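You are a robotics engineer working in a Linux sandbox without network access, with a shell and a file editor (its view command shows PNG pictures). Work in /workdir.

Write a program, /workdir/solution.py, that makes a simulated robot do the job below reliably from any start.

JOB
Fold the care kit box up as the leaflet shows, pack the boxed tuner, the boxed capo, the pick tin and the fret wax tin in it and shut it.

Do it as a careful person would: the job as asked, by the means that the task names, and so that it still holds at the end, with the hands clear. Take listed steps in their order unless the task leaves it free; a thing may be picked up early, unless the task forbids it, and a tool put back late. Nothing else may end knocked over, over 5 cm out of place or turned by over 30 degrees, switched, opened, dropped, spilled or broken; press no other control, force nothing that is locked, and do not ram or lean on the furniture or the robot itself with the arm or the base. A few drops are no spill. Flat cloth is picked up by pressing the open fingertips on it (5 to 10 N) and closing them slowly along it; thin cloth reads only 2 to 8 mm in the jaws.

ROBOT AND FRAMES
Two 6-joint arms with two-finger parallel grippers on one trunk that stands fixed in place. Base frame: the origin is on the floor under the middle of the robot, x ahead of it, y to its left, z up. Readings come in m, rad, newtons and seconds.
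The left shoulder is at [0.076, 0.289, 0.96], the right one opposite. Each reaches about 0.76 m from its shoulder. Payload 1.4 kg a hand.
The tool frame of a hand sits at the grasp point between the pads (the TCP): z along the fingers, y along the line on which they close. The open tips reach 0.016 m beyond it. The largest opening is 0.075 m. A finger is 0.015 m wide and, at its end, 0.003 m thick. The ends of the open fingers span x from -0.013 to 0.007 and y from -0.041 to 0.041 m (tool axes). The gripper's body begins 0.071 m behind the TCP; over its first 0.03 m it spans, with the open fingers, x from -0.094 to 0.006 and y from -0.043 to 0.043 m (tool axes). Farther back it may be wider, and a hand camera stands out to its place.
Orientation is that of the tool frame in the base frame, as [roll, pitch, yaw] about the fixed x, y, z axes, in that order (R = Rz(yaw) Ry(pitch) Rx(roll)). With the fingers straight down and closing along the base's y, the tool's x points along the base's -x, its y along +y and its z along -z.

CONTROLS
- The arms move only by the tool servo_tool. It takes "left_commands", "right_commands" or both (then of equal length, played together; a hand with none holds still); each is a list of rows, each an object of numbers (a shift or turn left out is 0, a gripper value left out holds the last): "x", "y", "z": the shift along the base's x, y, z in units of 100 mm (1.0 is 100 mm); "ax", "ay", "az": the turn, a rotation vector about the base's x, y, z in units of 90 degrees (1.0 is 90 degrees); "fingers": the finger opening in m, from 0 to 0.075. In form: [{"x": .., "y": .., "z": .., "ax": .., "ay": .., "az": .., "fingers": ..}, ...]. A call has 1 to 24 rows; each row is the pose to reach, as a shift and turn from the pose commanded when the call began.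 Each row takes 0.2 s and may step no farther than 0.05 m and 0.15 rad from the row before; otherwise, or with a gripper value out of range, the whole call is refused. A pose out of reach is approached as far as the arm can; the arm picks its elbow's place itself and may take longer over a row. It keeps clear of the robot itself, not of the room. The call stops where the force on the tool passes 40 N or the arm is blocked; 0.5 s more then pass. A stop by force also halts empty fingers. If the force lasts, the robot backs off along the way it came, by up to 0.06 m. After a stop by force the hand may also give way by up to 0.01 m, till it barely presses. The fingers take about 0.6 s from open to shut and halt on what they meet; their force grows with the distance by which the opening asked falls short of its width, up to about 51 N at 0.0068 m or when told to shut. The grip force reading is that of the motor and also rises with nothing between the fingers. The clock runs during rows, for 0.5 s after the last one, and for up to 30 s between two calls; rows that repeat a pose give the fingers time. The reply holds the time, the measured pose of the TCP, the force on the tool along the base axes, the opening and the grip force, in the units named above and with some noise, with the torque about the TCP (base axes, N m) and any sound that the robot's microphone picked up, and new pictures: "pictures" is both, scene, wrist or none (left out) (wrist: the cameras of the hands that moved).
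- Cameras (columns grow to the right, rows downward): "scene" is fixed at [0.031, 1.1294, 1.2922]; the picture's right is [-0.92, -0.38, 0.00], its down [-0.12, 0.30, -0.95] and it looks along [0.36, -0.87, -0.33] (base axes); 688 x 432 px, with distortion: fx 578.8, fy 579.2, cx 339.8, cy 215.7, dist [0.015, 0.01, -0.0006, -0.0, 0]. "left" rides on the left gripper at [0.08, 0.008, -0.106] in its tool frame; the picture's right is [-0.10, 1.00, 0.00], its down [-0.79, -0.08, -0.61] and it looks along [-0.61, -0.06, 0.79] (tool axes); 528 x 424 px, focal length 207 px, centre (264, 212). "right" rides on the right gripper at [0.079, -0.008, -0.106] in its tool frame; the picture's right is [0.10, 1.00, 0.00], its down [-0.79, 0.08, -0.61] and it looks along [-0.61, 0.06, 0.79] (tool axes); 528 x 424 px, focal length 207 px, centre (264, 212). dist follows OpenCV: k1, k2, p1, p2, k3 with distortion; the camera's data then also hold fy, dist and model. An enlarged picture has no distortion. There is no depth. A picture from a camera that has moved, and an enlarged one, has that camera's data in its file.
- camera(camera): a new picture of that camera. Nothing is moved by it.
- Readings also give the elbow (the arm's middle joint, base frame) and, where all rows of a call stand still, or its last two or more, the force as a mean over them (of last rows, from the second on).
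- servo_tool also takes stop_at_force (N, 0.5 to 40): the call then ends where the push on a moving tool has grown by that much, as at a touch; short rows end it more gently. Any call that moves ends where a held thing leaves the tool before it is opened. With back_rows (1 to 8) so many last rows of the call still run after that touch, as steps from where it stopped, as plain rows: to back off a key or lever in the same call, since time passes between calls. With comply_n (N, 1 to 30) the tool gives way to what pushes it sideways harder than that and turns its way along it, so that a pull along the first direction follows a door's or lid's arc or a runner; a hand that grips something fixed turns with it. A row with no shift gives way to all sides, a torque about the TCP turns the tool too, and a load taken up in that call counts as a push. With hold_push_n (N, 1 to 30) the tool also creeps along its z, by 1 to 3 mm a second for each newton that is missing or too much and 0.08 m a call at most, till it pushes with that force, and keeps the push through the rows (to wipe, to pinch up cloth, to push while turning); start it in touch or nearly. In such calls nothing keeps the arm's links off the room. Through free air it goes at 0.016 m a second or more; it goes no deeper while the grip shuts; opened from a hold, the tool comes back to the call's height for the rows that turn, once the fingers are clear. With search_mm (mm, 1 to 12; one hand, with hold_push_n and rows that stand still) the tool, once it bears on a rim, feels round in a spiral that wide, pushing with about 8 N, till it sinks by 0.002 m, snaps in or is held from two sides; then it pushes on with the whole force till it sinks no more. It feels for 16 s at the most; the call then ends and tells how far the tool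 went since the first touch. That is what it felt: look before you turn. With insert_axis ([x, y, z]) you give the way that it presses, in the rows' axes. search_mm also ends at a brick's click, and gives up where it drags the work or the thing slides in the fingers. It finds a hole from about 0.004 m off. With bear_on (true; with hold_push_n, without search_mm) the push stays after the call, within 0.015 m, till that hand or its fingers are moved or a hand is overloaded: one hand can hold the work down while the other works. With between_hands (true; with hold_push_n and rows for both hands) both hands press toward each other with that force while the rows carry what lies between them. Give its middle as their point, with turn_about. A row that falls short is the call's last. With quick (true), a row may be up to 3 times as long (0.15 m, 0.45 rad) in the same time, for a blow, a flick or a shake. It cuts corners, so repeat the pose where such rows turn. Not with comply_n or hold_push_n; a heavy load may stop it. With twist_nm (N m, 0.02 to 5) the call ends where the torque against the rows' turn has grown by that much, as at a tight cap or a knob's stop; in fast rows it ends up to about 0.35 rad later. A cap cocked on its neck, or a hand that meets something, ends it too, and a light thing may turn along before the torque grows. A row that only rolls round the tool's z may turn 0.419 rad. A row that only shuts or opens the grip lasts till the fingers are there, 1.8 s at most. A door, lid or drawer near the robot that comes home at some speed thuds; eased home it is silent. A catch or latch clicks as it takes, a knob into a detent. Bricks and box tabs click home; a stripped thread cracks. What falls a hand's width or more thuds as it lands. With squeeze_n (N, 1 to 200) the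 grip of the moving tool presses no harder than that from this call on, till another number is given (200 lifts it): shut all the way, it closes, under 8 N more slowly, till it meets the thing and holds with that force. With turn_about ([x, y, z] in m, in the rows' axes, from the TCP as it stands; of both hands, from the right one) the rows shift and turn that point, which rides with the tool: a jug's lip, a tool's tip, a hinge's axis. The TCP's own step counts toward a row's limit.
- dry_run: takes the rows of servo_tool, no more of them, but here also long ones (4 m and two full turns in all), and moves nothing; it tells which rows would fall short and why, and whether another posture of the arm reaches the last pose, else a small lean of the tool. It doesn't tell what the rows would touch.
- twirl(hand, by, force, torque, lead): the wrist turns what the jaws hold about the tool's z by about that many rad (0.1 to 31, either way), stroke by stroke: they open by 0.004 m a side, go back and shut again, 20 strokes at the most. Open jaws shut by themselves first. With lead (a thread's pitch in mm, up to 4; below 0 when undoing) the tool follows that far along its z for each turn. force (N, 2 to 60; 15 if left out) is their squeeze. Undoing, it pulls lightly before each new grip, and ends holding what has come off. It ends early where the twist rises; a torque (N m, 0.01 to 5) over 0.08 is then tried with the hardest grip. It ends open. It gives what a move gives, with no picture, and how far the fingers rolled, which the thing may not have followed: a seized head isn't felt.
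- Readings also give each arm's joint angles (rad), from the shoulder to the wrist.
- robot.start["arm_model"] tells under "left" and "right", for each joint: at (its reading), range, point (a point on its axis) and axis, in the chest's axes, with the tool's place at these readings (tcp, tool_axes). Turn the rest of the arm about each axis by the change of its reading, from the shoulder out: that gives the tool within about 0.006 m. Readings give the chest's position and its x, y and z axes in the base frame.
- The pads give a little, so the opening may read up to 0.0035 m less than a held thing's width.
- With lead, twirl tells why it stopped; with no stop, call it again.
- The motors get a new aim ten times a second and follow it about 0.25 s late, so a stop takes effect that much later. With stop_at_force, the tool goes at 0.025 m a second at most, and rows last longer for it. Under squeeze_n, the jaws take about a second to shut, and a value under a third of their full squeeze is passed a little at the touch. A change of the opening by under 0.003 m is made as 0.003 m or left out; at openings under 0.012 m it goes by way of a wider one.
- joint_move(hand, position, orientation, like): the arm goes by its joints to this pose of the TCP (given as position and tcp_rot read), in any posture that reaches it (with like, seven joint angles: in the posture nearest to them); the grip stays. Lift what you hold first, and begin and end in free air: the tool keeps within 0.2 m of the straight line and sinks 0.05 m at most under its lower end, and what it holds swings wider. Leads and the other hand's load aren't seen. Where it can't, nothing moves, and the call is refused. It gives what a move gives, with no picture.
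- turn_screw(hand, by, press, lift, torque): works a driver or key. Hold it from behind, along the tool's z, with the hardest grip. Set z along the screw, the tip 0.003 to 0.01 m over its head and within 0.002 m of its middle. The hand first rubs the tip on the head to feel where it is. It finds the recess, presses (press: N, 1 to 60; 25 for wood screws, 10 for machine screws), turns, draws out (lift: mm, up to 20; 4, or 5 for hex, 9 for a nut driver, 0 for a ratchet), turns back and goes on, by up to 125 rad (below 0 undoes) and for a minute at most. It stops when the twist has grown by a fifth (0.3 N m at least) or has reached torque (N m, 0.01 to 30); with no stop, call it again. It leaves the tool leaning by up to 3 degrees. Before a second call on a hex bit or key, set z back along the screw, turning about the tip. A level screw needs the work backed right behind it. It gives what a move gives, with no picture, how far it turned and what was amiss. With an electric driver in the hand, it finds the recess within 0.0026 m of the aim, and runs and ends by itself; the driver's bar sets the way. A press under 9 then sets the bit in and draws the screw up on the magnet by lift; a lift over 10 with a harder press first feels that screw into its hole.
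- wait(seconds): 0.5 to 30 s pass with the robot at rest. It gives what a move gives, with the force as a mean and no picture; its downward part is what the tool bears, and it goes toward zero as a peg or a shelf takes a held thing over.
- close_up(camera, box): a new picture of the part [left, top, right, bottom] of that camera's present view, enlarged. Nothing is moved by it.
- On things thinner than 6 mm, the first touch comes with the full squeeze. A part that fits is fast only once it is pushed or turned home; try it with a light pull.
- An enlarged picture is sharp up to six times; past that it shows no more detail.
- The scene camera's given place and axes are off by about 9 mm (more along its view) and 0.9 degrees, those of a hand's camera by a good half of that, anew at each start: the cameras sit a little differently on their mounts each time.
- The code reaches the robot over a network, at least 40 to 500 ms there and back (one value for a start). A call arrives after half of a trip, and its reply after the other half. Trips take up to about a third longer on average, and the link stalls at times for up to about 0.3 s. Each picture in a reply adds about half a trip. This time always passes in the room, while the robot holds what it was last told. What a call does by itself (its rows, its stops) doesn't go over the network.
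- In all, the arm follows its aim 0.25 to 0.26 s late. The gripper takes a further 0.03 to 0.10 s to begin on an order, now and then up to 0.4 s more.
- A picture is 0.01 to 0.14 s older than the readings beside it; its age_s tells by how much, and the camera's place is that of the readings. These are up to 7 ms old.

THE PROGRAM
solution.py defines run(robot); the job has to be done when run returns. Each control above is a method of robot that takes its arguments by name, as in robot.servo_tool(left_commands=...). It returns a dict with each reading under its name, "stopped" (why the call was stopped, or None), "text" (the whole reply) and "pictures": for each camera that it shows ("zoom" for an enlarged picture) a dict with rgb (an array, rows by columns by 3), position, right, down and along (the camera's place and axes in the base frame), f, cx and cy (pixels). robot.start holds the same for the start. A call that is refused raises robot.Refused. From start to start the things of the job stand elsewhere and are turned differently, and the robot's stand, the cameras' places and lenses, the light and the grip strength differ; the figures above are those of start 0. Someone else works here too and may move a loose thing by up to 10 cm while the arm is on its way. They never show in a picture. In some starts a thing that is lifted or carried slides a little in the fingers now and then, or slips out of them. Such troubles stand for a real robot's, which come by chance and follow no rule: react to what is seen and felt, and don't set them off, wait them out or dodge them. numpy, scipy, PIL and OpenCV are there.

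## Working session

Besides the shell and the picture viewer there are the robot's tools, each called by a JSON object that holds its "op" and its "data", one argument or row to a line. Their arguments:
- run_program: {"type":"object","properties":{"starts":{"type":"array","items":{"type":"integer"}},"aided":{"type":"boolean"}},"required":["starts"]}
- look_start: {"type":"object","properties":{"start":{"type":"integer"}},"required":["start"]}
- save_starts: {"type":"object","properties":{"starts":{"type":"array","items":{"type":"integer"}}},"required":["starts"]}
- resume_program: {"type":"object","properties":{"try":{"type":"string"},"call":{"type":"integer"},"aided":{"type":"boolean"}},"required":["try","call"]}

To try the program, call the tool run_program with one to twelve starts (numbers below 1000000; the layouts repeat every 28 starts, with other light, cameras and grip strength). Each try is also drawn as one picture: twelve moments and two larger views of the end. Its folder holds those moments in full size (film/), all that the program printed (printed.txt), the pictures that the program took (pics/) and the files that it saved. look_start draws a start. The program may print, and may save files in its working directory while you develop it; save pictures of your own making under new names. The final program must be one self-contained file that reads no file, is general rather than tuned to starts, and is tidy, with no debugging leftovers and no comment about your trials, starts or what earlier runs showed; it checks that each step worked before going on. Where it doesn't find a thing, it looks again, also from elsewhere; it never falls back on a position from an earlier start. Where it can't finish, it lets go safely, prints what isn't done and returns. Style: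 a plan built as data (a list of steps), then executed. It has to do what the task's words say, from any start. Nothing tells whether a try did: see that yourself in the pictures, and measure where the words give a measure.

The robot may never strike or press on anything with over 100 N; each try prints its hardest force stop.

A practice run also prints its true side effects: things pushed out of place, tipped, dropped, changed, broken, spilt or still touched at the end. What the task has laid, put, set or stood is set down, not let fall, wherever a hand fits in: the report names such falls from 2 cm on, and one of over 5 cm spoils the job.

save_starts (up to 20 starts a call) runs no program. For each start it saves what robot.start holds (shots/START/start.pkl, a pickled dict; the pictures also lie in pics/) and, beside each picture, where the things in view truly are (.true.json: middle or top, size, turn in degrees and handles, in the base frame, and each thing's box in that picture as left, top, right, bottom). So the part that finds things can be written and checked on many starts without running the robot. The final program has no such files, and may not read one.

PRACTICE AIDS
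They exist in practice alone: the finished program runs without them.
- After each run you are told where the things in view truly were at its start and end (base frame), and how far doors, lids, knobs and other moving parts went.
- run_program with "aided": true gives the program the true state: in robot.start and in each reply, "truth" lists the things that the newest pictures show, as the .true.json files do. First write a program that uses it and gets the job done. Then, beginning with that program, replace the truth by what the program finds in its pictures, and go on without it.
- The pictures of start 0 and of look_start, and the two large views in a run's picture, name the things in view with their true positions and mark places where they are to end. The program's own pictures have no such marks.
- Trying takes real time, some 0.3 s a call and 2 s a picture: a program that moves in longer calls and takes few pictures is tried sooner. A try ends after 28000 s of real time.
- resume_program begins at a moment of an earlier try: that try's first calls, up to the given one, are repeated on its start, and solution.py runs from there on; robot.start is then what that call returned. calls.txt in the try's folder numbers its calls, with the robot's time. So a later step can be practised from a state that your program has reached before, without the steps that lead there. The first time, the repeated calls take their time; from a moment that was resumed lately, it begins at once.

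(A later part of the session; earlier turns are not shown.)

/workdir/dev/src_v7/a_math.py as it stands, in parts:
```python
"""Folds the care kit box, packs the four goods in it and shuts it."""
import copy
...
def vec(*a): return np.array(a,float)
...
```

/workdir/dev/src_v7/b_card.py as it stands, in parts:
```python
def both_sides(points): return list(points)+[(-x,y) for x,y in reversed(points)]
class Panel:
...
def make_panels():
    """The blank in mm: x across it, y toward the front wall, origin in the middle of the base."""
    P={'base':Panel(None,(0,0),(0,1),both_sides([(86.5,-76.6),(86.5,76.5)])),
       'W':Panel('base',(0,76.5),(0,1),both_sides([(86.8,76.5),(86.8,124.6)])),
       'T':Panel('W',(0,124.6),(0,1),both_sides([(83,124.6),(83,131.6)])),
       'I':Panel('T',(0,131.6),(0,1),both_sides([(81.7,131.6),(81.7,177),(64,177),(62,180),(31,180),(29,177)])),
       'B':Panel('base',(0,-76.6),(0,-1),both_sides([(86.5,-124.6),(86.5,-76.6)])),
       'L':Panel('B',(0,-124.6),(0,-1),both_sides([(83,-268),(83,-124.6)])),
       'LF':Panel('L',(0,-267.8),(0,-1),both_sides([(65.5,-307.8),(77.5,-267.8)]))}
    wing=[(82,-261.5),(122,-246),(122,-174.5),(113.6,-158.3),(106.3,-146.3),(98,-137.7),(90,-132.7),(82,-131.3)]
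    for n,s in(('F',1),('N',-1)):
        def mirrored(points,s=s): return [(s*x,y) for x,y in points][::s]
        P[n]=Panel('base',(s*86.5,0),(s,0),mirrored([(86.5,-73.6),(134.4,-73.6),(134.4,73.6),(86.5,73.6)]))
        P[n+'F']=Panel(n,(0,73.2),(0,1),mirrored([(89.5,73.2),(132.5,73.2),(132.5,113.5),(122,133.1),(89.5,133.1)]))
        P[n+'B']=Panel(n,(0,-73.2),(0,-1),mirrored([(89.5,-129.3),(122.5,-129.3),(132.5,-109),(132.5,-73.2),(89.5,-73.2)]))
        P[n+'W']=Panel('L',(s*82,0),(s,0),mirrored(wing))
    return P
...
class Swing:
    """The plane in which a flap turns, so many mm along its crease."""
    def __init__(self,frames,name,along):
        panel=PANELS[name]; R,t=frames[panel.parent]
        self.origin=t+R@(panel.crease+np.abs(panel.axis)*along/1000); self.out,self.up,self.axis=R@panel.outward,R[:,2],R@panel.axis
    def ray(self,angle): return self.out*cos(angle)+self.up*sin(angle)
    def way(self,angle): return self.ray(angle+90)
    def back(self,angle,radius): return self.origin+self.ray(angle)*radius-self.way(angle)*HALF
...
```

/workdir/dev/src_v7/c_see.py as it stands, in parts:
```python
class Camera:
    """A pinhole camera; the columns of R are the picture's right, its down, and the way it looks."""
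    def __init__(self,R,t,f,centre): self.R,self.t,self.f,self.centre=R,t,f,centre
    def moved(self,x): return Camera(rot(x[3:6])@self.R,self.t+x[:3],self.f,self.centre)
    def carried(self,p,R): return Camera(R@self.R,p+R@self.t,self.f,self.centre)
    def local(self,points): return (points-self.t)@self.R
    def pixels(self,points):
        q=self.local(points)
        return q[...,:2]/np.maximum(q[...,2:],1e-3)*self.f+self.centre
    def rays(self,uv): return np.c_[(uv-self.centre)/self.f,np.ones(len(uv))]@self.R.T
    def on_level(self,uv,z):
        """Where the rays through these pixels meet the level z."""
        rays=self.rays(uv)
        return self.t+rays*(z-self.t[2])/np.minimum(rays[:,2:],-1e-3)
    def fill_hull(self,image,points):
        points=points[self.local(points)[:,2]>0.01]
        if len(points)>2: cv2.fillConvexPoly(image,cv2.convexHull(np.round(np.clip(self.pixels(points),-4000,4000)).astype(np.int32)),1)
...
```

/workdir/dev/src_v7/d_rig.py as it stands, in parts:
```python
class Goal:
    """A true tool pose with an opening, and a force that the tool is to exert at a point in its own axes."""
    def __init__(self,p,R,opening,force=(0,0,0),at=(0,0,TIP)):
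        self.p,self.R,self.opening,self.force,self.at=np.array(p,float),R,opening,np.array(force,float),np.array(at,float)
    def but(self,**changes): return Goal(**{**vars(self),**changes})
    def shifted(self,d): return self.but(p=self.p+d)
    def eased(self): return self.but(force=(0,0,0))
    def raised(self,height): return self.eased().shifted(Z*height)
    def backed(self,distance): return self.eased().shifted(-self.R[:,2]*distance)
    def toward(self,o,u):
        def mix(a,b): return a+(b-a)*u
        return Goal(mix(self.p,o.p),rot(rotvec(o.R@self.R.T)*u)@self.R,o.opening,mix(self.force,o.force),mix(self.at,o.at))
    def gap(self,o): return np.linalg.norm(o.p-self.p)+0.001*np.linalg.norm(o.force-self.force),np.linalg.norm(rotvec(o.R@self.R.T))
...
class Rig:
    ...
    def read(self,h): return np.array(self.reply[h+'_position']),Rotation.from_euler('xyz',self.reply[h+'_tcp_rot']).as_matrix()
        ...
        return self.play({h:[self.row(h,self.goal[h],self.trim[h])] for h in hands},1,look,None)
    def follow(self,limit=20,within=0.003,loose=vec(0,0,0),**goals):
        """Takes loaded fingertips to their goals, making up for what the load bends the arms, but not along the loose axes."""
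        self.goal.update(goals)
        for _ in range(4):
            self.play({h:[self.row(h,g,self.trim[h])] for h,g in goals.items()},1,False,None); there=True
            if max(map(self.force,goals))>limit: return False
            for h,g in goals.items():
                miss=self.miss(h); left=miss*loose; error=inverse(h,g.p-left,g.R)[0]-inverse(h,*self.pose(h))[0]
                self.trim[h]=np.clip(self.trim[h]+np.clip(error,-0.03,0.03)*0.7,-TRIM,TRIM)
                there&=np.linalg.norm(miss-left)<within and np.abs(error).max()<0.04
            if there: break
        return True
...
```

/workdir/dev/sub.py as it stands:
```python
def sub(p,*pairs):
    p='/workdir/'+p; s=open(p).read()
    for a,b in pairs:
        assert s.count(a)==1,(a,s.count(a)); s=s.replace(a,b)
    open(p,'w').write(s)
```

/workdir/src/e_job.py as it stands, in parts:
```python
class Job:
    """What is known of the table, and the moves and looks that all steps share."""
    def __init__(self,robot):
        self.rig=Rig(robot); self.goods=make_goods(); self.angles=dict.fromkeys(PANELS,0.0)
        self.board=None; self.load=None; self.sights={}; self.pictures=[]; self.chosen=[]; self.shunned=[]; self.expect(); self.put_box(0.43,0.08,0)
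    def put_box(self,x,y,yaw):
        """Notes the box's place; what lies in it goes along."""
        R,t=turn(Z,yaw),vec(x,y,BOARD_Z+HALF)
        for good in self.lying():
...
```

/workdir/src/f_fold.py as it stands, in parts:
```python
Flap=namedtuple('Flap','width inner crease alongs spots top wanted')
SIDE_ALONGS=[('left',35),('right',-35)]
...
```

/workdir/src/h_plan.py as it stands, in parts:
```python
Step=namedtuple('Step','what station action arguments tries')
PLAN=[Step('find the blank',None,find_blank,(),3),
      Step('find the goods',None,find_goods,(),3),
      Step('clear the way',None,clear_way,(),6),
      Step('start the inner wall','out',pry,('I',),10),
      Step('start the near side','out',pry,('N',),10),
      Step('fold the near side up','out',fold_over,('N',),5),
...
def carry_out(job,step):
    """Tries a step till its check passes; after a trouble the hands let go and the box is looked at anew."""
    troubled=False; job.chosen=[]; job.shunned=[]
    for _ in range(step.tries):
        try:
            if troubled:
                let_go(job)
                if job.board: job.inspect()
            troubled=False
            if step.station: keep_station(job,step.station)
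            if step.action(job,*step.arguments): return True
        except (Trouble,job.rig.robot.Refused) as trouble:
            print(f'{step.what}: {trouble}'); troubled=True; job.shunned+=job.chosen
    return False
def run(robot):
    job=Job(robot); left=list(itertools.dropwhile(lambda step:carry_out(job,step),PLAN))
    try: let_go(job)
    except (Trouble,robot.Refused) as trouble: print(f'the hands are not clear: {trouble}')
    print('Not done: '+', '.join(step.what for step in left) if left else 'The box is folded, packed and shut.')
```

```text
truly, at the start (base frame, m): care kit box middle [0.426, 0.132, 0.754], turned 169.0 degrees; boxed tuner middle [0.405, 0.435, 0.764], turned 144.0 degrees; care kit box inside top [0.426, 0.13, 0.756], turned 169.0 degrees; boxed capo middle [0.292, 0.455, 0.762], turned -36.0 degrees; pick tin middle [0.341, -0.362, 0.748], turned -152.0 degrees; fret wax tin middle [0.28, -0.253, 0.762], turned 47.0 degrees; care kit box right lid wing middle [0.29, -0.045, 0.754], turned to 0.0 degrees (shut 90.0, open 0.0); care kit box right front ear middle [0.338, 0.253, 0.754], turned to -0.0 degrees (shut 90.0, open 0.0); care kit box right side middle [0.318, 0.153, 0.754], turned to 0.0 degrees (shut 90.0, open 0.0); care kit box right back ear middle [0.299, 0.055, 0.754], turned to 0.0 degrees (shut 90.0, open 0.0); care kit box front wall middle [0.446, 0.231, 0.754], turned to -0.0 degrees (shut 90.0, open 0.0); care kit box lid middle [0.389, -0.061, 0.754], turned to 0.0 degrees (shut 90.0, open 0.0); care kit box wall top middle [0.451, 0.257, 0.754], turned to -0.0 degrees (shut 90.0, open 0.0); care kit box lid flap middle [0.371, -0.15, 0.754], turned to 0.0 degrees (shut 90.0, open 0.0); care kit box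 inner wall middle [0.456, 0.284, 0.754], turned to 0.0 degrees (shut 90.0, open 0.0); care kit box back wall middle [0.407, 0.033, 0.754], turned to -0.0 degrees (shut 90.0, open 0.0)
truly, at the end (base frame, m): care kit box middle [0.393, 0.043, 0.754], turned 176.0 degrees; teal t-shirt middle [0.558, -0.581, 0.772], its own corners (two of the hem, then the upper outer ends) [[0.479, -0.585, 0.741], [0.551, -0.577, 0.741], [0.607, -0.679, 0.741], [0.503, -0.504, 0.741]], the middle of its top edge [0.642, -0.603, 0.745], 20% lying open; care kit box wall top middle [0.398, 0.116, 0.803], turned to 79.4 degrees (shut 90.0, open 0.0); care kit box front wall middle [0.398, 0.12, 0.779], turned to 89.5 degrees (shut 90.0, open 0.0); care kit box inner wall middle [0.398, 0.112, 0.78], turned to 99.6 degrees (shut 90.0, open 0.0); care kit box lid flap middle [0.398, 0.108, 0.779], turned to 85.7 degrees (shut 90.0, open 0.0); packing board middle [0.376, 0.07, 0.746], turned -90.0 degrees; care kit box right side middle [0.307, 0.048, 0.779], turned to 89.5 degrees (shut 90.0, open 0.0); care kit box right lid wing middle [0.312, 0.044, 0.782], turned to 92.3 degrees (shut 90.0, open 0.0); care kit box lid middle [0.393, 0.036, 0.801], turned to 94.0 degrees (shut 90.0, open 0.0); care kit box back wall middle [0.388, -0.035, 0.779], turned to 87.5 degrees (shut 90.0, open 0.0); care kit box right back ear middle [0.329, -0.027, 0.779], turned to 89.4 degrees (shut 90.0, open 0.0); care kit box left side middle [0.48, 0.037, 0.779], turned to 89.5 degrees (shut 90.0, open 0.0)
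truly, parts that move: care kit box right lid wing turns from 90 (shut) to 0 (open) degrees: 0 at the start, 0 to 161.8 on the way, 92.3 at the end; care kit box right front ear turns from 90 (shut) to 0 (open) degrees: -0 at the start, -1.5 to 142.1 on the way, 89.6 at the end; care kit box right side turns from 90 (shut) to 0 (open) degrees: 0 at the start, 0 to 135.1 on the way, 89.5 at the end; care kit box right back ear turns from 90 (shut) to 0 (open) degrees: 0 at the start, -1.5 to 145.3 on the way, 89.4 at the end; care kit box front wall turns from 90 (shut) to 0 (open) degrees: -0 at the start, -0.9 to 95.1 on the way, 89.5 at the end; care kit box lid turns from 90 (shut) to 0 (open) degrees: 0 at the start, -1.2 to 94 on the way, 94 at the end; care kit box wall top turns from 90 (shut) to 0 (open) degrees: -0 at the start, -0 to 81.4 on the way, 79.4 at the end; care kit box lid flap turns from 90 (shut) to 0 (open) degrees: 0 at the start, 0 to 115.7 on the way, 85.7 at the end
steps 29 calls 789 1112s ['roll the front wall over x4']

start 123: the program ran to its end; ended at 1671 s after 701 calls; force stops 0; side effects: none; picture: runs/118_start123/film.png
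truly, at the start (base frame, m): care kit box middle [0.508, 0.156, 0.754], turned -179.0 degrees; boxed tuner middle [0.636, 0.458, 0.764], turned 25.0 degrees; care kit box inside top [0.508, 0.154, 0.756], turned -179.0 degrees; boxed capo middle [0.447, 0.507, 0.76], turned 115.0 degrees; pick tin middle [0.529, -0.238, 0.761], turned -34.0 degrees; fret wax tin middle [0.607, -0.241, 0.762], turned 79.0 degrees; care kit box right front ear middle [0.396, 0.257, 0.754], turned to -0.0 degrees (shut 90.0, open 0.0); care kit box right side middle [0.397, 0.154, 0.754], turned to 0.0 degrees (shut 90.0, open 0.0); care kit box front wall middle [0.506, 0.256, 0.754], turned to -0.0 degrees (shut 90.0, open 0.0); care kit box wall top middle [0.506, 0.284, 0.754], turned to 0.0 degrees (shut 90.0, open 0.0); care kit box inner wall middle [0.506, 0.311, 0.754], turned to 0.0 degrees (shut 90.0, open 0.0); care kit box right back ear middle [0.399, 0.054, 0.754], turned to 0.0 degrees (shut 90.0, open 0.0); packing board middle [0.508, 0.109, 0.746], turned -89.0 degrees; care kit box back wall middle [0.509, 0.055, 0.754], turned to -0.0 degrees (shut 90.0, open 0.0); care kit box left front ear middle [0.617, 0.259, 0.754], turned to -0.0 degrees (shut 90.0, open 0.0); care kit box left side middle [0.618, 0.157, 0.754], turned to 0.0 degrees (shut 90.0, open 0.0)
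truly, at the end (base frame, m): care kit box wall top middle [0.425, 0.12, 0.803], turned to 76.9 degrees (shut 90.0, open 0.0); care kit box front wall middle [0.425, 0.123, 0.779], turned to 89.6 degrees (shut 90.0, open 0.0); care kit box inner wall middle [0.424, 0.116, 0.78], turned to 102.0 degrees (shut 90.0, open 0.0); care kit box lid flap middle [0.424, 0.111, 0.779], turned to 85.5 degrees (shut 90.0, open 0.0); care kit box right side middle [0.331, 0.055, 0.779], turned to 89.5 degrees (shut 90.0, open 0.0); care kit box right lid wing middle [0.336, 0.05, 0.782], turned to 91.9 degrees (shut 90.0, open 0.0); red plug middle [0.375, 0.763, 0.747], turned 13.0 degrees; packing board middle [0.508, 0.109, 0.746], turned -89.0 degrees; red plug middle [0.415, 0.763, 0.747], turned 171.0 degrees; care kit box lid middle [0.417, 0.04, 0.8], turned to 94.2 degrees (shut 90.0, open 0.0); yellow plug middle [0.445, 0.763, 0.747], turned 119.0 degrees; teal t-shirt middle [0.708, -0.53, 0.772], its own corners (two of the hem, then the upper outer ends) [[0.629, -0.535, 0.741], [0.701, -0.526, 0.741], [0.758, -0.629, 0.741], [0.653, -0.454, 0.741]], the middle of its top edge [0.792, -0.553, 0.745], 20% lying open; yellow plug middle [0.485, 0.763, 0.747], turned 168.0 degrees; care kit box back wall middle [0.409, -0.031, 0.779], turned to 87.5 degrees (shut 90.0, open 0.0); blue plug middle [0.515, 0.763, 0.747], turned 31.0 degrees; care kit box left side middle [0.504, 0.038, 0.779], turned to 89.5 degrees (shut 90.0, open 0.0)
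truly, parts that move: care kit box right front ear turns from 90 (shut) to 0 (open) degrees: -0 at the start, -3.5 to 142 on the way, 89.6 at the end; care kit box right side turns from 90 (shut) to 0 (open) degrees: 0 at the start, 0 to 136.3 on the way, 89.5 at the end; care kit box front wall turns from 90 (shut) to 0 (open) degrees: -0 at the start, -0.2 to 91.2 on the way, 89.6 at the end; care kit box wall top turns from 90 (shut) to 0 (open) degrees: 0 at the start, -0.5 to 81.9 on the way, 76.9 at the end; care kit box inner wall turns from 90 (shut) to 0 (open) degrees: 0 at the start, 0 to 130.9 on the way, 102 at the end; care kit box right back ear turns from 90 (shut) to 0 (open) degrees: 0 at the start, -3.4 to 144.1 on the way, 89.8 at the end; care kit box back wall turns from 90 (shut) to 0 (open) degrees: -0 at the start, -1.4 to 90.5 on the way, 87.5 at the end; care kit box left front ear turns from 90 (shut) to 0 (open) degrees: -0 at the start, -0.9 to 142.3 on the way, 89.6 at the end
pack the boxed tuner: stopped in row 11 (left hand): the held thing left the tool; the commanded pose is now the measured one
steps 29 calls 697 1055s ['start the inner wall x2', 'fold the far back ear in x2', 'pack the boxed tuner x2']

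start 86: the program ran to its end; ended at 1825 s after 728 calls; force stops 1, the hardest at 40 N; side effects: none; picture: runs/118_start86/film.png
truly, at the start (base frame, m): care kit box middle [0.434, -0.042, 0.754], turned -179.0 degrees; boxed tuner middle [0.517, 0.292, 0.764], turned -43.0 degrees; care kit box inside top [0.435, -0.044, 0.756], turned -179.0 degrees; boxed capo middle [0.418, 0.317, 0.758], turned -43.0 degrees; pick tin middle [0.567, -0.355, 0.761], turned 9.0 degrees; fret wax tin middle [0.496, -0.499, 0.755], turned 2.0 degrees; care kit box right lid wing middle [0.336, -0.242, 0.754], turned to 0.0 degrees (shut 90.0, open 0.0); care kit box right front ear middle [0.323, 0.059, 0.754], turned to -0.0 degrees (shut 90.0, open 0.0); care kit box right back ear middle [0.325, -0.143, 0.754], turned to 0.0 degrees (shut 90.0, open 0.0); care kit box lid middle [0.436, -0.238, 0.754], turned to 0.0 degrees (shut 90.0, open 0.0); care kit box inner wall middle [0.433, 0.113, 0.754], turned to 0.0 degrees (shut 90.0, open 0.0); care kit box wall top middle [0.433, 0.086, 0.754], turned to 0.0 degrees (shut 90.0, open 0.0); care kit box front wall middle [0.434, 0.059, 0.754], turned to -0.0 degrees (shut 90.0, open 0.0); care kit box back wall middle [0.435, -0.143, 0.754], turned to -0.0 degrees (shut 90.0, open 0.0); care kit box right side middle [0.324, -0.043, 0.754], turned to 0.0 degrees (shut 90.0, open 0.0); care kit box lid flap middle [0.437, -0.329, 0.754], turned to 0.0 degrees (shut 90.0, open 0.0)
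truly, at the end (base frame, m): care kit box middle [0.41, 0.027, 0.754], turned -180.0 degrees; care kit box wall top middle [0.41, 0.1, 0.803], turned to 80.8 degrees (shut 90.0, open 0.0); care kit box front wall middle [0.41, 0.104, 0.779], turned to 89.5 degrees (shut 90.0, open 0.0); care kit box inner wall middle [0.41, 0.096, 0.78], turned to 98.3 degrees (shut 90.0, open 0.0); care kit box lid flap middle [0.41, 0.092, 0.779], turned to 85.8 degrees (shut 90.0, open 0.0); packing board middle [0.435, -0.088, 0.746], turned -89.0 degrees; care kit box right back ear middle [0.351, -0.047, 0.779], turned to 89.4 degrees (shut 90.0, open 0.0); care kit box back wall middle [0.411, -0.051, 0.779], turned to 87.5 degrees (shut 90.0, open 0.0); care kit box right side middle [0.323, 0.026, 0.779], turned to 89.5 degrees (shut 90.0, open 0.0); care kit box right lid wing middle [0.329, 0.022, 0.782], turned to 92.2 degrees (shut 90.0, open 0.0); care kit box lid middle [0.41, 0.02, 0.801], turned to 93.9 degrees (shut 90.0, open 0.0)
truly, parts that move: care kit box right lid wing turns from 90 (shut) to 0 (open) degrees: 0 at the start, 0 to 158.4 on the way, 92.2 at the end; care kit box right front ear turns from 90 (shut) to 0 (open) degrees: -0 at the start, -4.1 to 142.6 on the way, 89.6 at the end; care kit box right back ear turns from 90 (shut) to 0 (open) degrees: 0 at the start, -4.1 to 146.5 on the way, 89.4 at the end; care kit box lid turns from 90 (shut) to 0 (open) degrees: 0 at the start, -0.8 to 93.9 on the way, 93.9 at the end; care kit box inner wall turns from 90 (shut) to 0 (open) degrees: 0 at the start, 0 to 135.6 on the way, 98.3 at the end; care kit box wall top turns from 90 (shut) to 0 (open) degrees: 0 at the start, -0.1 to 83.4 on the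 way, 80.8 at the end; care kit box front wall turns from 90 (shut) to 0 (open) degrees: -0 at the start, -0.4 to 91.8 on the way, 89.5 at the end; care kit box back wall turns from 90 (shut) to 0 (open) degrees: -0 at the start, -0.9 to 90.5 on the way, 87.5 at the end
start the far wing: stopped in row 10 (right hand): the force on the tool passed its limit at 40 N (the readings are from after the stop); the commanded pose is now the measured one
steps 29 calls 724 1113s ['start the inner wall x2', 'start the far wing x2']

start 90: the program ran to its end; ended at 1626 s after 692 calls; force stops 0; side effects: none; picture: runs/118_start90/film.png
truly, at the start (base frame, m): care kit box middle [0.482, 0.172, 0.754], turned -180.0 degrees; boxed tuner middle [0.607, 0.393, 0.764], turned 104.0 degrees; care kit box inside top [0.482, 0.171, 0.756], turned -180.0 degrees; boxed capo middle [0.357, 0.394, 0.762], turned 31.0 degrees; pick tin middle [0.364, -0.225, 0.761], turned -85.0 degrees; fret wax tin middle [0.614, -0.212, 0.762], turned -57.0 degrees; care kit box right lid wing middle [0.384, -0.028, 0.754], turned to 0.0 degrees (shut 90.0, open 0.0); care kit box right back ear middle [0.373, 0.071, 0.754], turned to 0.0 degrees (shut 90.0, open 0.0); care kit box right side middle [0.372, 0.172, 0.754], turned to 0.0 degrees (shut 90.0, open 0.0); care kit box right front ear middle [0.371, 0.274, 0.754], turned to -0.0 degrees (shut 90.0, open 0.0); care kit box lid middle [0.484, -0.024, 0.754], turned to 0.0 degrees (shut 90.0, open 0.0); care kit box lid flap middle [0.485, -0.115, 0.754], turned to 0.0 degrees (shut 90.0, open 0.0); care kit box back wall middle [0.483, 0.072, 0.754], turned to -0.0 degrees (shut 90.0, open 0.0);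 care kit box front wall middle [0.482, 0.273, 0.754], turned to -0.0 degrees (shut 90.0, open 0.0); packing board middle [0.483, 0.126, 0.746], turned -90.0 degrees; care kit box wall top middle [0.481, 0.301, 0.754], turned to -0.0 degrees (shut 90.0, open 0.0)
truly, at the end (base frame, m): care kit box middle [0.405, 0.066, 0.754], turned 177.0 degrees; care kit box wall top middle [0.41, 0.139, 0.803], turned to 77.2 degrees (shut 90.0, open 0.0); care kit box front wall middle [0.41, 0.143, 0.779], turned to 89.6 degrees (shut 90.0, open 0.0); care kit box inner wall middle [0.41, 0.136, 0.78], turned to 101.7 degrees (shut 90.0, open 0.0); care kit box lid flap middle [0.409, 0.131, 0.777], turned to 85.1 degrees (shut 90.0, open 0.0); teal t-shirt middle [0.658, -0.531, 0.772], its own corners (two of the hem, then the upper outer ends) [[0.579, -0.535, 0.741], [0.651, -0.527, 0.741], [0.707, -0.629, 0.741], [0.603, -0.454, 0.741]], the middle of its top edge [0.742, -0.553, 0.745], 20% lying open; packing board middle [0.483, 0.126, 0.746], turned -90.0 degrees; care kit box right side middle [0.319, 0.071, 0.779], turned to 89.6 degrees (shut 90.0, open 0.0); care kit box right lid wing middle [0.323, 0.066, 0.781], turned to 89.2 degrees (shut 90.0, open 0.0); care kit box lid middle [0.405, 0.059, 0.8], turned to 94.6 degrees (shut 90.0, open 0.0); care kit box left side middle [0.492, 0.061, 0.779], turned to 89.6 degrees (shut 90.0, open 0.0); care kit box back wall middle [0.401, -0.011, 0.779], turned to 87.6 degrees (shut 90.0, open 0.0); care kit box right back ear middle [0.342, -0.004, 0.779], turned to 89.8 degrees (shut 90.0, open 0.0)
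truly, parts that move: care kit box right lid wing turns from 90 (shut) to 0 (open) degrees: 0 at the start, 0 to 152.5 on the way, 89.2 at the end; care kit box right back ear turns from 90 (shut) to 0 (open) degrees: 0 at the start, -3.4 to 144.2 on the way, 89.8 at the end; care kit box right side turns from 90 (shut) to 0 (open) degrees: 0 at the start, 0 to 136.2 on the way, 89.6 at the end; care kit box right front ear turns from 90 (shut) to 0 (open) degrees: -0 at the start, -3.4 to 142 on the way, 89.6 at the end; care kit box lid turns from 90 (shut) to 0 (open) degrees: 0 at the start, -1.4 to 94.6 on the way, 94.6 at the end; care kit box lid flap turns from 90 (shut) to 0 (open) degrees: 0 at the start, 0 to 108.2 on the way, 85.1 at the end; care kit box back wall turns from 90 (shut) to 0 (open) degrees: -0 at the start, -1.3 to 90.5 on the way, 87.6 at the end; care kit box front wall turns from 90 (shut) to 0 (open) degrees: -0 at the start, -0.3 to 90.6 on the way, 89.6 at the end
steps 29 calls 688 991s []
```

```bash
cd /workdir; cp -r src dev/src_v8; ./sm 118 | sed -e 's/ |[0-9]*: \(\(N\|F\|FF\|NF\|FB\|NB\|NW\|FW\|LF\|B\|I\)=[0-9]*\/[0-9]*,\?\)\+ |/ |/g' | grep -o '== 118_start[0-9]*\||14:[^|]*\||2[3-8]:[^|]*' | tr '\n' ' ' | sed 's/==/\n==/g' | cut -c1-1100
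```

```text
== 118_start123 |14: t[-0.2,0.5,-0.3] t[0.9,2.2,-0.1] <>> 386 heard click, click> W=90/90,I=99/97  |23: s <TROUBLE 587 Trouble('stopped in row 11 (left hand): the held thing left the tool; the commanded pose is now th> . s s s  |24: s s  |25: s s  |26: s s  |27: . s s s s  |28: [8,-3,0]L=74/69,NB=84/90!@672 B=87/89,L=96/94,LF=87/86,FB=85/92,NB=83/92!@697 
== 118_start84 |14: t[6.0,-1.8,-0.7] t[-0.8,3.7,0.3] <>> 402 heard click, click> <f 404 l False want [37. 75. 50.] is [46. 71. 44.] [-12.  -7.  30.]> W=90/89,I=99/95  |23: s s  |24: FW=100/92!@630 <slid [12, -4, -3] > [1, -1, 0]> s s  |25: s s  |26: s <>> 665 heard thud> <TROUBLE 665 Trouble('stopped in row 7 (right hand): the held thing left the tool; the commanded pose is now th> . s s s  |27: . s s s s . s  |28: L=71/69,FB=83/90!@706 B=86/90,L=88/94,LF=87/86,FB=83/92,NB=84/92!@729 
== 118_start86 |14: t[2.2,-6.1,0.2] t[0.3,1.9,0.0] <>> 410 heard click, click> W=90/89,I=99/96  |23: s s  |24: s s  |25: s s  |26: s s s  |27: . s s s s . s . s  |28: L=73/72 B=86/88,L=92/94,LF=87/86 
== 118_start87 |14: t[2.2,1.0,0.2] t[-0.8,1.8,0.2] <>> 416 heard click, click> W=90/90,I=99/98  |23: s s  |24: s s s s  |25: s s  |26: s s  |27: [6,4,1].!@663 s s s s  |28: [5,2,0].!@676 <slid [12, -11, 1] > [4, -3, 1]> L=69/69,FB=83/90!@687 B=87/89,L=92/94,LF=87/85,FB=83/91!@715 
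== 118_start88 |14: t[-1.8,-3.3,-0.1] t[1.4,2.1,-0.3] <>> 389 heard click, click> W=90/89,I=99/94  |23: s s  |24: s s  |25: s s  |26: s s  |27: . s s s s  |28: [5,0,1]L=69/69!@671 B=83/88,L=94/94,LF=87/85,NB=84/90!@695 
== 118_start89 |14: t[0.2,-0.3,-0.4] t[0.5,0.9,0.1] <>> 393 heard click, click> W=90/90,I=99/98  |23: . <slid [14, 13, -3] > [-1, -1, 0]> s s  |24: s s s  |25: s s  |26: s s  |27: [5,1,-1].!@641 s s s s . s  |28: L=69/68 B=89/88,L=74/94,LF=-0/85!@675 
== 118_start90 |14: t[-2.6,-2.1,-0.0] t[-0.2,1.4,-0.1] <>> 394 heard click, click> W=90/90,I=99/98  |23: s s  |24: s s  |25: s s  |26: s s  |27: . s s s s  |28: L=69/69 B=82/89,L=96/95,LF=87/85,FB=85/92!@688 
== 118_start91 |14: t[-1.5,-2.8,-0.8] t[-0.6,1.1,0.2] <>> 357 heard click, click> W=90/90,I=99/98  |23: . <slid [12, -10, -3] > [-1, -1, -1]> s s s  |24: s s  |25: s <TROUBLE 624 Trouble('stopped in row 5 (right hand): the held thing left the tool; the commanded pose is now th> . s s s  |26: s s  |27: . s s s s  |28: L=69/69 B=85/88,L=93/94,LF=87/86 
== 118_start92 |14: t[0.4,-3.4,-0.6] t[-0.2,1.6,-0.0] <>> 403 heard click, click> W=90/90,I=99/98  |23: s s  |24: s s  |25: s s  |26: s s  |27: . s s s s  |28: L=70/69 B=89/89,L=79/94,LF=-4/86,FB=84/92,NB=86/92!@717 
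== 118_start93 |14: t[0.4,1.4,-0.4] t[0.8,1.3,-0.1] <>> 392 heard click, click> W=90/90,I=99/98  |23: s s  |24: s s  |25: s s  |26: s s  |27: . s s s s  |28: L=69/68 B=84/89,L=92/94,LF=85/86,FB=85/92,NB=85/92!@684 
== 118_start95 |14: t[0.8,0.4,0.7] t[1.1,2.3,-0.0] <>> 370 heard click, click> W=90/90,I=99/100  |23: s s s  |24: s s  |25: s s  |26: s(638 err 8) s  |27: . s s s s  |28: L=70/70 B=86/88,L=93/94,LF=87/86 
== 118_start97 |14: t[3.6,-3.1,0.2] <f 298 l False want [-20.  44.  46.] is [-26.  48.  53.] [ 0.  2. 28.]> W=55/55,I=40/37 t[-0.7,-1.5,-0.4] t[-1.1,1.5,0.2] W=52/55,T=27/8,I=113/48!@386 t[-13.0,-8.6,1.8] t[1.6,1.6,-0.3] W=47/47,I=54/48 t[0.3,3.4,-0.3] t[-0.7,3.5,0.3] <>> 513 heard click, click> W=90/90,I=99/99  |23: s s s  |24: s s  |25: s s  |26: s s  |27: . s s s s  |28: L=71/70 B=87/89,L=92/94,LF=87/86,FB=85/91!@789 
```

```bash
cd /workdir && grep -n '^#' src/*.py | head; cat dev/clean.py | head -60; grep -n '^[A-Z_]*=' src/*.py | cut -c1-110
```

```text
"""Formats the compact sources into the final program."""
import ast,glob,io,re,sys,tokenize,functools
W=120; Pr=ast._Precedence
class Un(ast._Unparser):
    def bare(self,*nodes):
        for n in nodes:
            if isinstance(n,ast.Tuple) and len(n.elts)>1: self.set_precedence(Pr.TUPLE,n)
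    def visit_Assign(self,n): self.bare(n.value); super().visit_Assign(n)
    def visit_Return(self,n): self.bare(n.value); super().visit_Return(n)
    def visit_Yield(self,n):
        with self.require_parens(Pr.YIELD,n):
            self.write('yield')
            if n.value: self.write(' '); self.set_precedence(Pr.TUPLE,n.value); self.traverse(n.value)
    def visit_Call(self,n):
        if len(n.args)==1 and not n.keywords and isinstance(n.args[0],ast.GeneratorExp):
            self.set_precedence(Pr.ATOM,n.func); self.traverse(n.func); self.traverse(n.args[0])
        else: super().visit_Call(n)
    def visit_BoolOp(self,n):
        op=self.boolops[n.op.__class__.__name__]; p=self.boolop_precedence[op]
        def each(v): self.set_precedence(Pr.NOT,v); self.traverse(v)
        with self.require_parens(p,n): self.interleave(lambda:self.write(f' {op} '),each,n.values)
    def visit_BinOp(self,n):
        if isinstance(n.op,ast.Pow) and isinstance(n.right,ast.UnaryOp): self.set_precedence(Pr.FACTOR,n.right)
        super().visit_BinOp(n)
    def visit_Constant(self,n):
        if isinstance(n.value,float): self.write(re.sub(r'e-0',r'e-',repr(n.value)))
        else: super().visit_Constant(n)
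PRI={'for':1,'if':3,'else':3,'or':4,'and':5,'<':9,'>':9,'==':9,'<=':9,'>=':9,'!=':9,'in':14,'|':6,'&':7,'+':8,'-':8,'*':13,'/':13,'@':15}
def breaks(line):
    """Events along a line: ('(',pos), (')',pos), ('b',pos,penalty)."""
    toks=[t for t in tokenize.generate_tokens(io.StringIO(line.strip()+'\n').readline) if t.string.strip()]; off=len(line)-len(line.lstrip()); ev=[]; f=0; prev=None; infor=0; lam=[]; depth=0
    for t in toks:
        a,b=t.start[1]+off,t.end[1]+off; s=t.string; name=tokenize.tok_name[t.type]
        if name=='FSTRING_START': f+=1
        elif name=='FSTRING_END': f-=1
        elif not f:
            if t.type==tokenize.OP and s in'([{': ev.append(('(',b)); depth+=1
            elif t.type==tokenize.OP and s in')]}': ev.append((')',a)); depth-=1
            elif s=='lambda': lam.append(depth)
            elif s==':' and lam and lam[-1]==depth: lam.pop()
            elif s==',' and not infor and not (lam and lam[-1]==depth): ev.append(('b',b+1,2))
            elif s in PRI and line[a-1]==' ' and line[b:b+1]==' ' and prev!='not' and prev not in('=','return'): ev.append(('b',a,PRI[s]))
            if s=='for': infor+=1
            if s=='in' and infor: infor-=1
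        prev=s
    return ev
def layout(line):
    base=len(line)-len(line.lstrip()); ev=breaks(line); head=line.rstrip().endswith(':'); hang=8 if head else 4
    @functools.lru_cache(None)
    def go(i,start,col,stack,own):
        """From event i on; the present line began at text position start, in column col."""
        if i==len(ev): return (0,()) if col+len(line)-start<=W else (1e9,())
        e=ev[i]; here=col+e[1]-start
        if here>W+1: return 1e9,()
        if e[0]=='(':
            best=go(i+1,start,col,stack+((here+(4 if head and here==base+4 else 0),0),),own)
            if line[e[1]] not in')]}' and here<=W and here>own+hang+8:
                c,r=go(i+1,e[1],own+hang,stack+((own+hang,1),),own+hang); c+=46+len(stack)*14
                if c<best[0]: best=c,((e[1],own+hang),)+r
            return best
src/a_math.py:12:SIDE={'left':1,'right':-1}
src/a_math.py:13:OTHER={'left':'right','right':'left'}
src/a_math.py:15:DOWN=np.diag([-1.,1.,-1.])
src/a_math.py:16:TABLE_Z=0.74
src/a_math.py:17:BOARD_Z=0.753
src/a_math.py:18:BOARD_HALF=np.array([0.17,0.39])
src/a_math.py:19:HALF=0.0015
src/a_math.py:20:TIP=0.016
src/a_math.py:21:OPEN=0.075
src/a_math.py:50:JOINT_LOW=vec(-2.583,-1.535,0.035,-1.535,0.035,-2.059)
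src/a_math.py:51:JOINT_HIGH=vec(3.019,2.059,3.054,1.535,3.106,2.059)
src/a_math.py:52:WRIST=vec(-0.044,0,-0.1663)
src/a_math.py:53:STIFF=vec(300,345,350,25,14,14)
src/a_math.py:54:GIVE=vec(0.28,0.46,0.24,0.18,0.05,0.23)
src/a_math.py:55:FLEX=vec(0.001,0.0012,0.0016,0.0125,0.022,0.01)
src/a_math.py:56:DEAD=np.radians([0.15,0.35,0.35,0.45,0.45,0.5])
src/b_card.py:31:PANELS=make_panels()
src/b_card.py:32:LOCKED={'W':90,'T':80,'I':99,'F':89,'N':89,'FF':90,'NF':90}
src/d_rig.py:21:TRIM=vec(0.04,0.04,0.04,0.08,0.11,0.11)
src/d_rig.py:124:FINGER=finger_balls()
src/d_rig.py:125:PALM=np.array([(x,y,-0.073,0.017) for x in(-0.08,-0.056,-0.032,-0.008) for y in(-0.03,0,0.03)
src/d_rig.py:126:HAND=2*len(FINGER)+len(PALM)
src/e_job.py:181:SURVEY=[(0,0.05,0.92,0,0,0),(-0.02,-0.03,0.85,40,-20,-15),(0,0.13,0.85,0,-10,30),(-0.09,0.05,
src/f_fold.py:2:SIDE_ALONGS=[('left',35),('right',-35)]
src/f_fold.py:3:WING_ALONGS=[('right',-215),('left',-200)]
src/f_fold.py:4:FLAPS={'N':Flap(0.048,0.021,0.147,SIDE_ALONGS,[('base',x,y) for x in(45,25,0) for y in(-50,50)
src/f_fold.py:10:DWELL=8
src/f_fold.py:11:STARTED=17
src/f_fold.py:229:CURL=[(0,12,12,5,36),(0,18,18,4,28),(2,22,30,4,22),(4,23,44,4,20)]
src/f_fold.py:230:RISE=[(6,23,58,4,20),(22,23,56,4,19),(40,22,54,3,15),(58,22,52,3,10),(72,22,55,3,6),(80,16,6
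src/f_fold.py:231:TUCK=[(89,11,96,5,-7),(90,12,104,5,-12),(91,12,117,5,-14),(91,12,120,5,-20,-25),(91,12,120,5
src/f_fold.py:233:LAND=[(79,56,-61,3.7,4),(79,54,-62,3.7,7),(79,54,-66,3,12)]
src/f_fold.py:234:LOCK=[(78,54,-71,2,16),(77,53,-76,1,19),(76,52,-80,0,22),(75,50,-83,0,25),(74,49,-85,0,28),(
src/f_fold.py:235:LEADS=(0,4,8)
src/f_fold.py:317:SHUT={'B':88,'L':93,'LF':87}
src/f_fold.py:318:LOWER=[(80,12,2,0.12),(90,15,2,0.11),(90,30,2,0.1),(90,45,2,0.09),(90,58,2,0.085),(90,66,2,0
src/f_fold.py:319:BEND=[(67,65),(66,80),(66,95),(66,108),(72,108),(78,104)]
src/f_fold.py:320:PRESS=[(81,25),(85,8),(89,-8),(92,-10)]
src/g_pack.py:1:SLOTS={'boxed tuner':(-37,26),'boxed capo':(37,28),'pick tin':(-35,-34),'fret wax tin':(35,-34
src/g_pack.py:2:PAD=vec(-0.004,0,TIP-0.007)
src/h_plan.py:2:PLAN=[Step('find the blank',None,find_blank,(),3),
```

```bash
cd /workdir && sed -n 60,140p dev/clean.py | cut -c1-260
```

```text
            return best
        if e[0]==')': return go(i+1,start,col,stack[:-1],own)
        best=go(i+1,start,col,stack,own)
        if stack and here-1<=W:
            to=stack[-1][0]; c,r=go(i+1,e[1],to,stack,to); c+=30+len(stack)*9+e[2]*2.5+max(0,to-60)*0.5+(W-here)*0.01
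            if c<best[0]: best=c,((e[1],to),)+r
        return best
    cost,cuts=go(0,0,0,(),base); out=[]; start=col=0
    for pos,to in cuts+((len(line),0),): out.append(' '*col+line[start:pos].rstrip()); start,col=pos,to
    return cost,out
def wrap(line):
    if len(line)<=W or line.lstrip().startswith(('"""','#')): return [line]
    options=[layout(line)]; m=re.match(r'(\s*(?:(?:el)?if |while |return |yield |[\w.\[\], ]+? [-+*&|]?= ))(.*?)(:?)$',line)
    if m:
        c,o=layout(f'{m[1]}({m[2]}){m[3]}'); options.append((c+8,o))
    c,o=min(options,key=lambda x:x[0])
    if c>1e8: print('cannot wrap:',line,file=sys.stderr)
    return o
def docstring(line):
    import textwrap
    pad=' '*(len(line)-len(line.lstrip())); return textwrap.wrap(line.strip(),W,initial_indent=pad,subsequent_indent=pad)
source=''.join(open(f).read() for f in sorted(glob.glob('/workdir/src/*.py')))
marked=re.sub(r'(?m)^( *)(#.*)$',lambda m:m[1]+'COMMENT('+repr(m[2])+')',source)
out=[]; lines=[l for l in Un().visit(ast.parse(marked)).split('\n') if l.strip()]; was_def=False
for k,l in enumerate(lines):
    s=l.strip(); pad=l[:len(l)-len(l.lstrip())]
    if s.startswith('COMMENT('): l=pad+ast.literal_eval(s[8:-1]); s=l.strip()
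    last=out[-1] if out else ''; is_def=s.startswith(('def ','class ')); lastpad=len(lines[k-1])-len(lines[k-1].lstrip()) if k else 0
    if not pad and k:
        if s.startswith('# ---'): out+=['','']
        elif last.startswith('# ---'): out+=['']*(1+is_def)
        elif is_def or was_def: out+=['','']
        elif (s.startswith('#') and not last.startswith('#')) or (last.startswith(('import','from'))!=s.startswith(('import','from'))) or s=='import cv2': out+=['']
        was_def=is_def; nested=[]
    elif pad:
        closing=[d for d in nested if d>=len(pad)]; nested=[d for d in nested if d<len(pad)]
        if closing or (is_def and not last.rstrip().endswith(':')) or (last.rstrip().endswith('"""') and lines[k-2].startswith('class')): out+=['']
        if is_def: nested.append(len(pad))
    out+=docstring(l) if s.startswith('"""') and len(l)>W else wrap(l)
text='\n'.join(out)+'\n'
def norm(t):
    tree=ast.parse(t)
    for n in ast.walk(tree):
        if isinstance(n,ast.Constant) and isinstance(n.value,str): n.value=' '.join(n.value.split())
    return ast.dump(tree)
assert norm(text)==norm(source)
open(sys.argv[1],'w').write(text); print(len(out),'lines; longest',max(map(len,out)))
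tree=ast.parse(source); used={n.id for n in ast.walk(tree) if isinstance(n,ast.Name) and isinstance(n.ctx,ast.Load)}|{n.attr for n in ast.walk(tree) if isinstance(n,ast.Attribute) and isinstance(n.ctx,ast.Load)}
defined={n.name for n in ast.walk(tree) if isinstance(n,(ast.FunctionDef,ast.ClassDef))}|{n.id for n in ast.walk(tree) if isinstance(n,ast.Name) and isinstance(n.ctx,ast.Store)}|{n.attr for n in ast.walk(tree) if isinstance(n,ast.Attribute) and isinstance(n.ct
print('unused:',sorted(defined-used-{'_','run','__init__'}))
for fn in ast.walk(tree):
    if isinstance(fn,ast.FunctionDef):
        loads={n.id for n in ast.walk(fn) if isinstance(n,ast.Name) and isinstance(n.ctx,ast.Load)}; stores={n.id for n in ast.walk(fn) if isinstance(n,ast.Name) and isinstance(n.ctx,ast.Store)}|{a.arg for a in fn.args.args}
        if stores-loads-{'_','self'}: print(' unused in',fn.name,stores-loads-{'_','self'})
```

```bash
cd /workdir && cat > /tmp/e.py <<'P'
exec(open('/workdir/dev/sub.py').read())
def head(t): return '# '+('--- '+t+' ').ljust(118,'-')+'\n'
sub('src/a_math.py',
('"""Folds the care kit box, packs the four goods in it and shuts it."""',
 '"""Folds the care kit box, packs the four goods in it and shuts it. PLAN, at the end, lists the steps."""'),
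("TABLE_Z=0.74\n","# Heights of the table and of the packing board, and half of the board's size\nTABLE_Z=0.74\n"),
("HALF=0.0015\n","# Half of the card's thickness, the fingertips' reach beyond the TCP, and the widest opening\nHALF=0.0015\n"),
("JOINT_LOW=",head('The arms')+"JOINT_LOW="),
("STIFF=vec(","# For each joint: the servo's stiffness, the share of its error by which the link gives besides, the link's flex\n# under a torque, and the error that friction alone leaves\nSTIFF=vec("))
sub('src/b_card.py',
("def both_sides(",head('The blank, the board and the goods')+"def both_sides("),
('''    """The blank in mm: x across it, y toward the front wall, origin in the middle of the base."""''',
 '''    """The blank in mm: x across it, y toward the front wall, origin in the middle of the base. W, T and I are the front wall, its top and the inner wall; B, L and LF the back wall, the lid and its flap; F and N the far and the near side, each with its front ear (+F), its back ear (+B) and the lid's wing (+W)."""'''),
("LOCKED={","# The angles at which the locked front wall holds these panels\nLOCKED={"))
sub('src/c_see.py',("class Camera:",head('Seeing')+"class Camera:"))
sub('src/d_rig.py',("class Goal:",head('Moving')+"class Goal:"),
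("TRIM=vec(","# The most that is added to each joint's command to make up for friction and load\nTRIM=vec("),
("    def follow(","    def follow("))
sub('src/e_job.py',("class Job:",head('The state of the job')+"class Job:"),
("SURVEY=[",head('Finding things')+"# Places (beside the blank's middle, and the height) and leanings of a hand for its first pictures\nSURVEY=["))
sub('src/f_fold.py',
("Flap=namedtuple(",head('Folding')+"# A flap's width, how far inside its crease a finger bears, the crease's length, the hands and places along it to work\n# from, the spots to hold down, the angle to push it to, and the angle at which it is to stay\nFlap=namedtuple("),
("DWELL=8\n","# Seconds for which a fold is held so that it sets, and the angle from which a finger gets at a flap's edge\nDWELL=8\n"),
("CURL=[","# The front wall's roll: the angles of the wall, its top and the inner wall, the push, and the hand's lean, yaw, opening\nCURL=["),
("LAND=[","# The press on the wall's top: the fingertip's y and z in mm, the hand's yaw, and the forces outward and down\nLAND=["),
("LEADS=(","# More yaw for each further press, which leads the tabs closer to the wall\nLEADS=("),
("LOWER=[","# The angles of the back wall and the lid, the push, and its distance from the lid's crease\nLOWER=["),
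("BEND=[","# The angles of the lid and its flap\nBEND=["),
("PRESS=[","# The lid's angle and the hand's lean\nPRESS=["))
sub('src/g_pack.py',("SLOTS={",head('Packing')+"# Where each good is to lie, in mm from the middle of the box's floor\nSLOTS={"))
sub('src/h_plan.py',("Step=namedtuple(",head('The plan')+"# An action tells whether its step is done; the box is brought to the step's station before it\nStep=namedtuple("),
("except (Trouble,job.rig.robot.Refused) as trouble:","except (Trouble,ValueError,job.rig.robot.Refused) as trouble:"),
("    except (Trouble,robot.Refused) as trouble: print(f'the hands","    except (Trouble,ValueError,robot.Refused) as trouble: print(f'the hands"))
P
python3 /tmp/e.py; python3 dev/clean.py /workdir/solution.py; sed -n 1,60p solution.py; tail -n 110 solution.py
```

```text
2520 lines; longest 120
unused: []
"""Folds the care kit box, packs the four goods in it and shuts it. PLAN, at the end, lists the steps."""

import copy
import heapq
import itertools
from collections import namedtuple
from contextlib import suppress

import cv2
import numpy as np
from scipy.spatial import ConvexHull
from scipy.spatial.distance import cdist
from scipy.spatial.transform import Rotation, Slerp

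SIDE = {'left': 1, 'right': -1}
OTHER = {'left': 'right', 'right': 'left'}
X, Y, Z = np.eye(3)
DOWN = np.diag([-1.0, 1.0, -1.0])

# Heights of the table and of the packing board, and half of the board's size
TABLE_Z = 0.74
BOARD_Z = 0.753
BOARD_HALF = np.array([0.17, 0.39])

# Half of the card's thickness, the fingertips' reach beyond the TCP, and the widest opening
HALF = 0.0015
TIP = 0.016
OPEN = 0.075


class Trouble(Exception):
    """A step could not be done."""


class OutOfReach(Trouble):
    """No posture of the arms will do for a step."""


def vec(*a):
    return np.array(a, float)


def cos(degrees):
    return np.cos(np.radians(degrees))


def sin(degrees):
    return np.sin(np.radians(degrees))


def corners(*values):
    return np.array(list(itertools.product(*values)), float)


def unit(v):
    return v / np.linalg.norm(v)


def rot(v):
    """Rotation matrix of a rotation vector."""
        return False
    x, y, _ = ((good.points() - job.t) @ job.R * 1000).T
    slot = job.at(*SLOTS[good.name])
    return np.abs(x).max() < 78 and -69 < y.min() and y.max() < 59 and np.linalg.norm((good.p - slot)[:2]) < 0.013


def pack(job, name):
    """Puts a good in its place in the box, by way of a nearer spot where no one grip will do."""
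    good = job.goods[name]
    if is_packed(job, good):
        return True

    def places():
        return [(0, job.at(*SLOTS[name]), job.place[2])] + [(25 + cost / 4, spot, yaw)
                                                            for cost, spot, yaw in free_spots(job, good)]

    if good.p is None:
        job.seek(good)
    carry(job, good, places)
    return is_packed(job, good)


def check_packing(job):
    """Looks into the box for all four goods, and packs again any that is not in its place."""
    astray = list(job.goods.values())
    tried = []
    for _ in range(3):
        view = astray and job.glance(job.at(0, 0, 10), 0.13, tried)
        if view:
            job.measure([view])
            astray = [good
                      for good in astray if not (good.p is not None and job.trace(view, good) and is_packed(job, good))]
    for good in astray:
        job.seek(good)
        pack(job, good.name)
    return all(is_packed(job, good) for good in job.goods.values())


# --- The plan ---------------------------------------------------------------------------------------------------------

# An action tells whether its step is done; the box is brought to the step's station before it
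Step = namedtuple('Step', 'what station action arguments tries')
PLAN = [Step('find the blank', None, find_blank, (), 3), Step('find the goods', None, find_goods, (), 3),
        Step('clear the way', None, clear_way, (), 6), Step('start the inner wall', 'out', pry, ('I',), 10),
        Step('start the near side', 'out', pry, ('N',), 10), Step('fold the near side up', 'out', fold_over, ('N',), 5),
        Step('start the far side', 'home', pry, ('F',), 10), Step('fold the far side up', 'home', fold_over, ('F',), 5),
        Step('fold the far front ear in', 'home', fold_ear, ('FF',), 5),
        Step('fold the near front ear in', 'home', fold_ear, ('NF',), 5),
        Step('fold the far back ear in', 'home', fold_ear, ('FB',), 5),
        Step('fold the near back ear in', 'home', fold_ear, ('NB',), 5),
        Step('stand the far side up', 'home', set_upright, ('F',), 3),
        Step('stand the near side up', 'home', set_upright, ('N',), 3),
        Step('roll the front wall over', 'home', roll_front, (), 8), Step('start the near wing', 'out', pry, (
            'NW',), 10), Step('fold the near wing up', 'out', fold_over, ('NW',), 5),
        Step('start the far wing', 'home', pry, ('FW',), 10),
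        Step('fold the far wing up', 'home', fold_over, ('FW',), 5), Step('start the lid flap', 'home', pry, (
            'LF',), 10), Step('fold the lid flap up', 'home', fold_over, ('LF',), 5),
        Step('start the back wall', 'home', start_back, (), 4), Step('raise the back wall', 'home', raise_back, (), 4),
        *(Step(f'pack the {name}', 'home', pack, (name,), 7) for name in SLOTS),
        Step('check the packing', 'home', check_packing, (), 4), Step('shut the lid', 'home', shut, (), 5)]


def let_go(job):
    """Sets down what is held, takes the load off the card, and draws both hands back."""
    rig = job.rig
    if job.load:
        put_back(job)
    for h in SIDE:
        with suppress(Trouble):
            if rig.pose(h)[0][2] < 0.93:
                rig.withdraw(h)
    for h in [*SIDE] * 2:
        with suppress(Trouble):
            job.park(h)
    for h in SIDE:
        if not job.is_parked(h):
            rig.by_joints(h, parked(h))


def carry_out(job, step):
    """Tries a step till its check passes; after a trouble the hands let go and the box is looked at anew."""
    troubled = False
    job.chosen = []
    job.shunned = []
    for _ in range(step.tries):
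        try:
            if troubled:
                let_go(job)
                if job.board:
                    job.inspect()
            troubled = False
            if step.station:
                keep_station(job, step.station)
            if step.action(job, *step.arguments):
                return True
        except (Trouble, ValueError, job.rig.robot.Refused) as trouble:
            print(f'{step.what}: {trouble}')
            troubled = True
            job.shunned += job.chosen
    return False


def run(robot):
    job = Job(robot)
    left = list(itertools.dropwhile(lambda step: carry_out(job, step), PLAN))
    try:
        let_go(job)
    except (Trouble, ValueError, robot.Refused) as trouble:
        print(f'the hands are not clear: {trouble}')
    print('Not done: ' + ', '.join(step.what for step in left) if left else 'The box is folded, packed and shut.')
```

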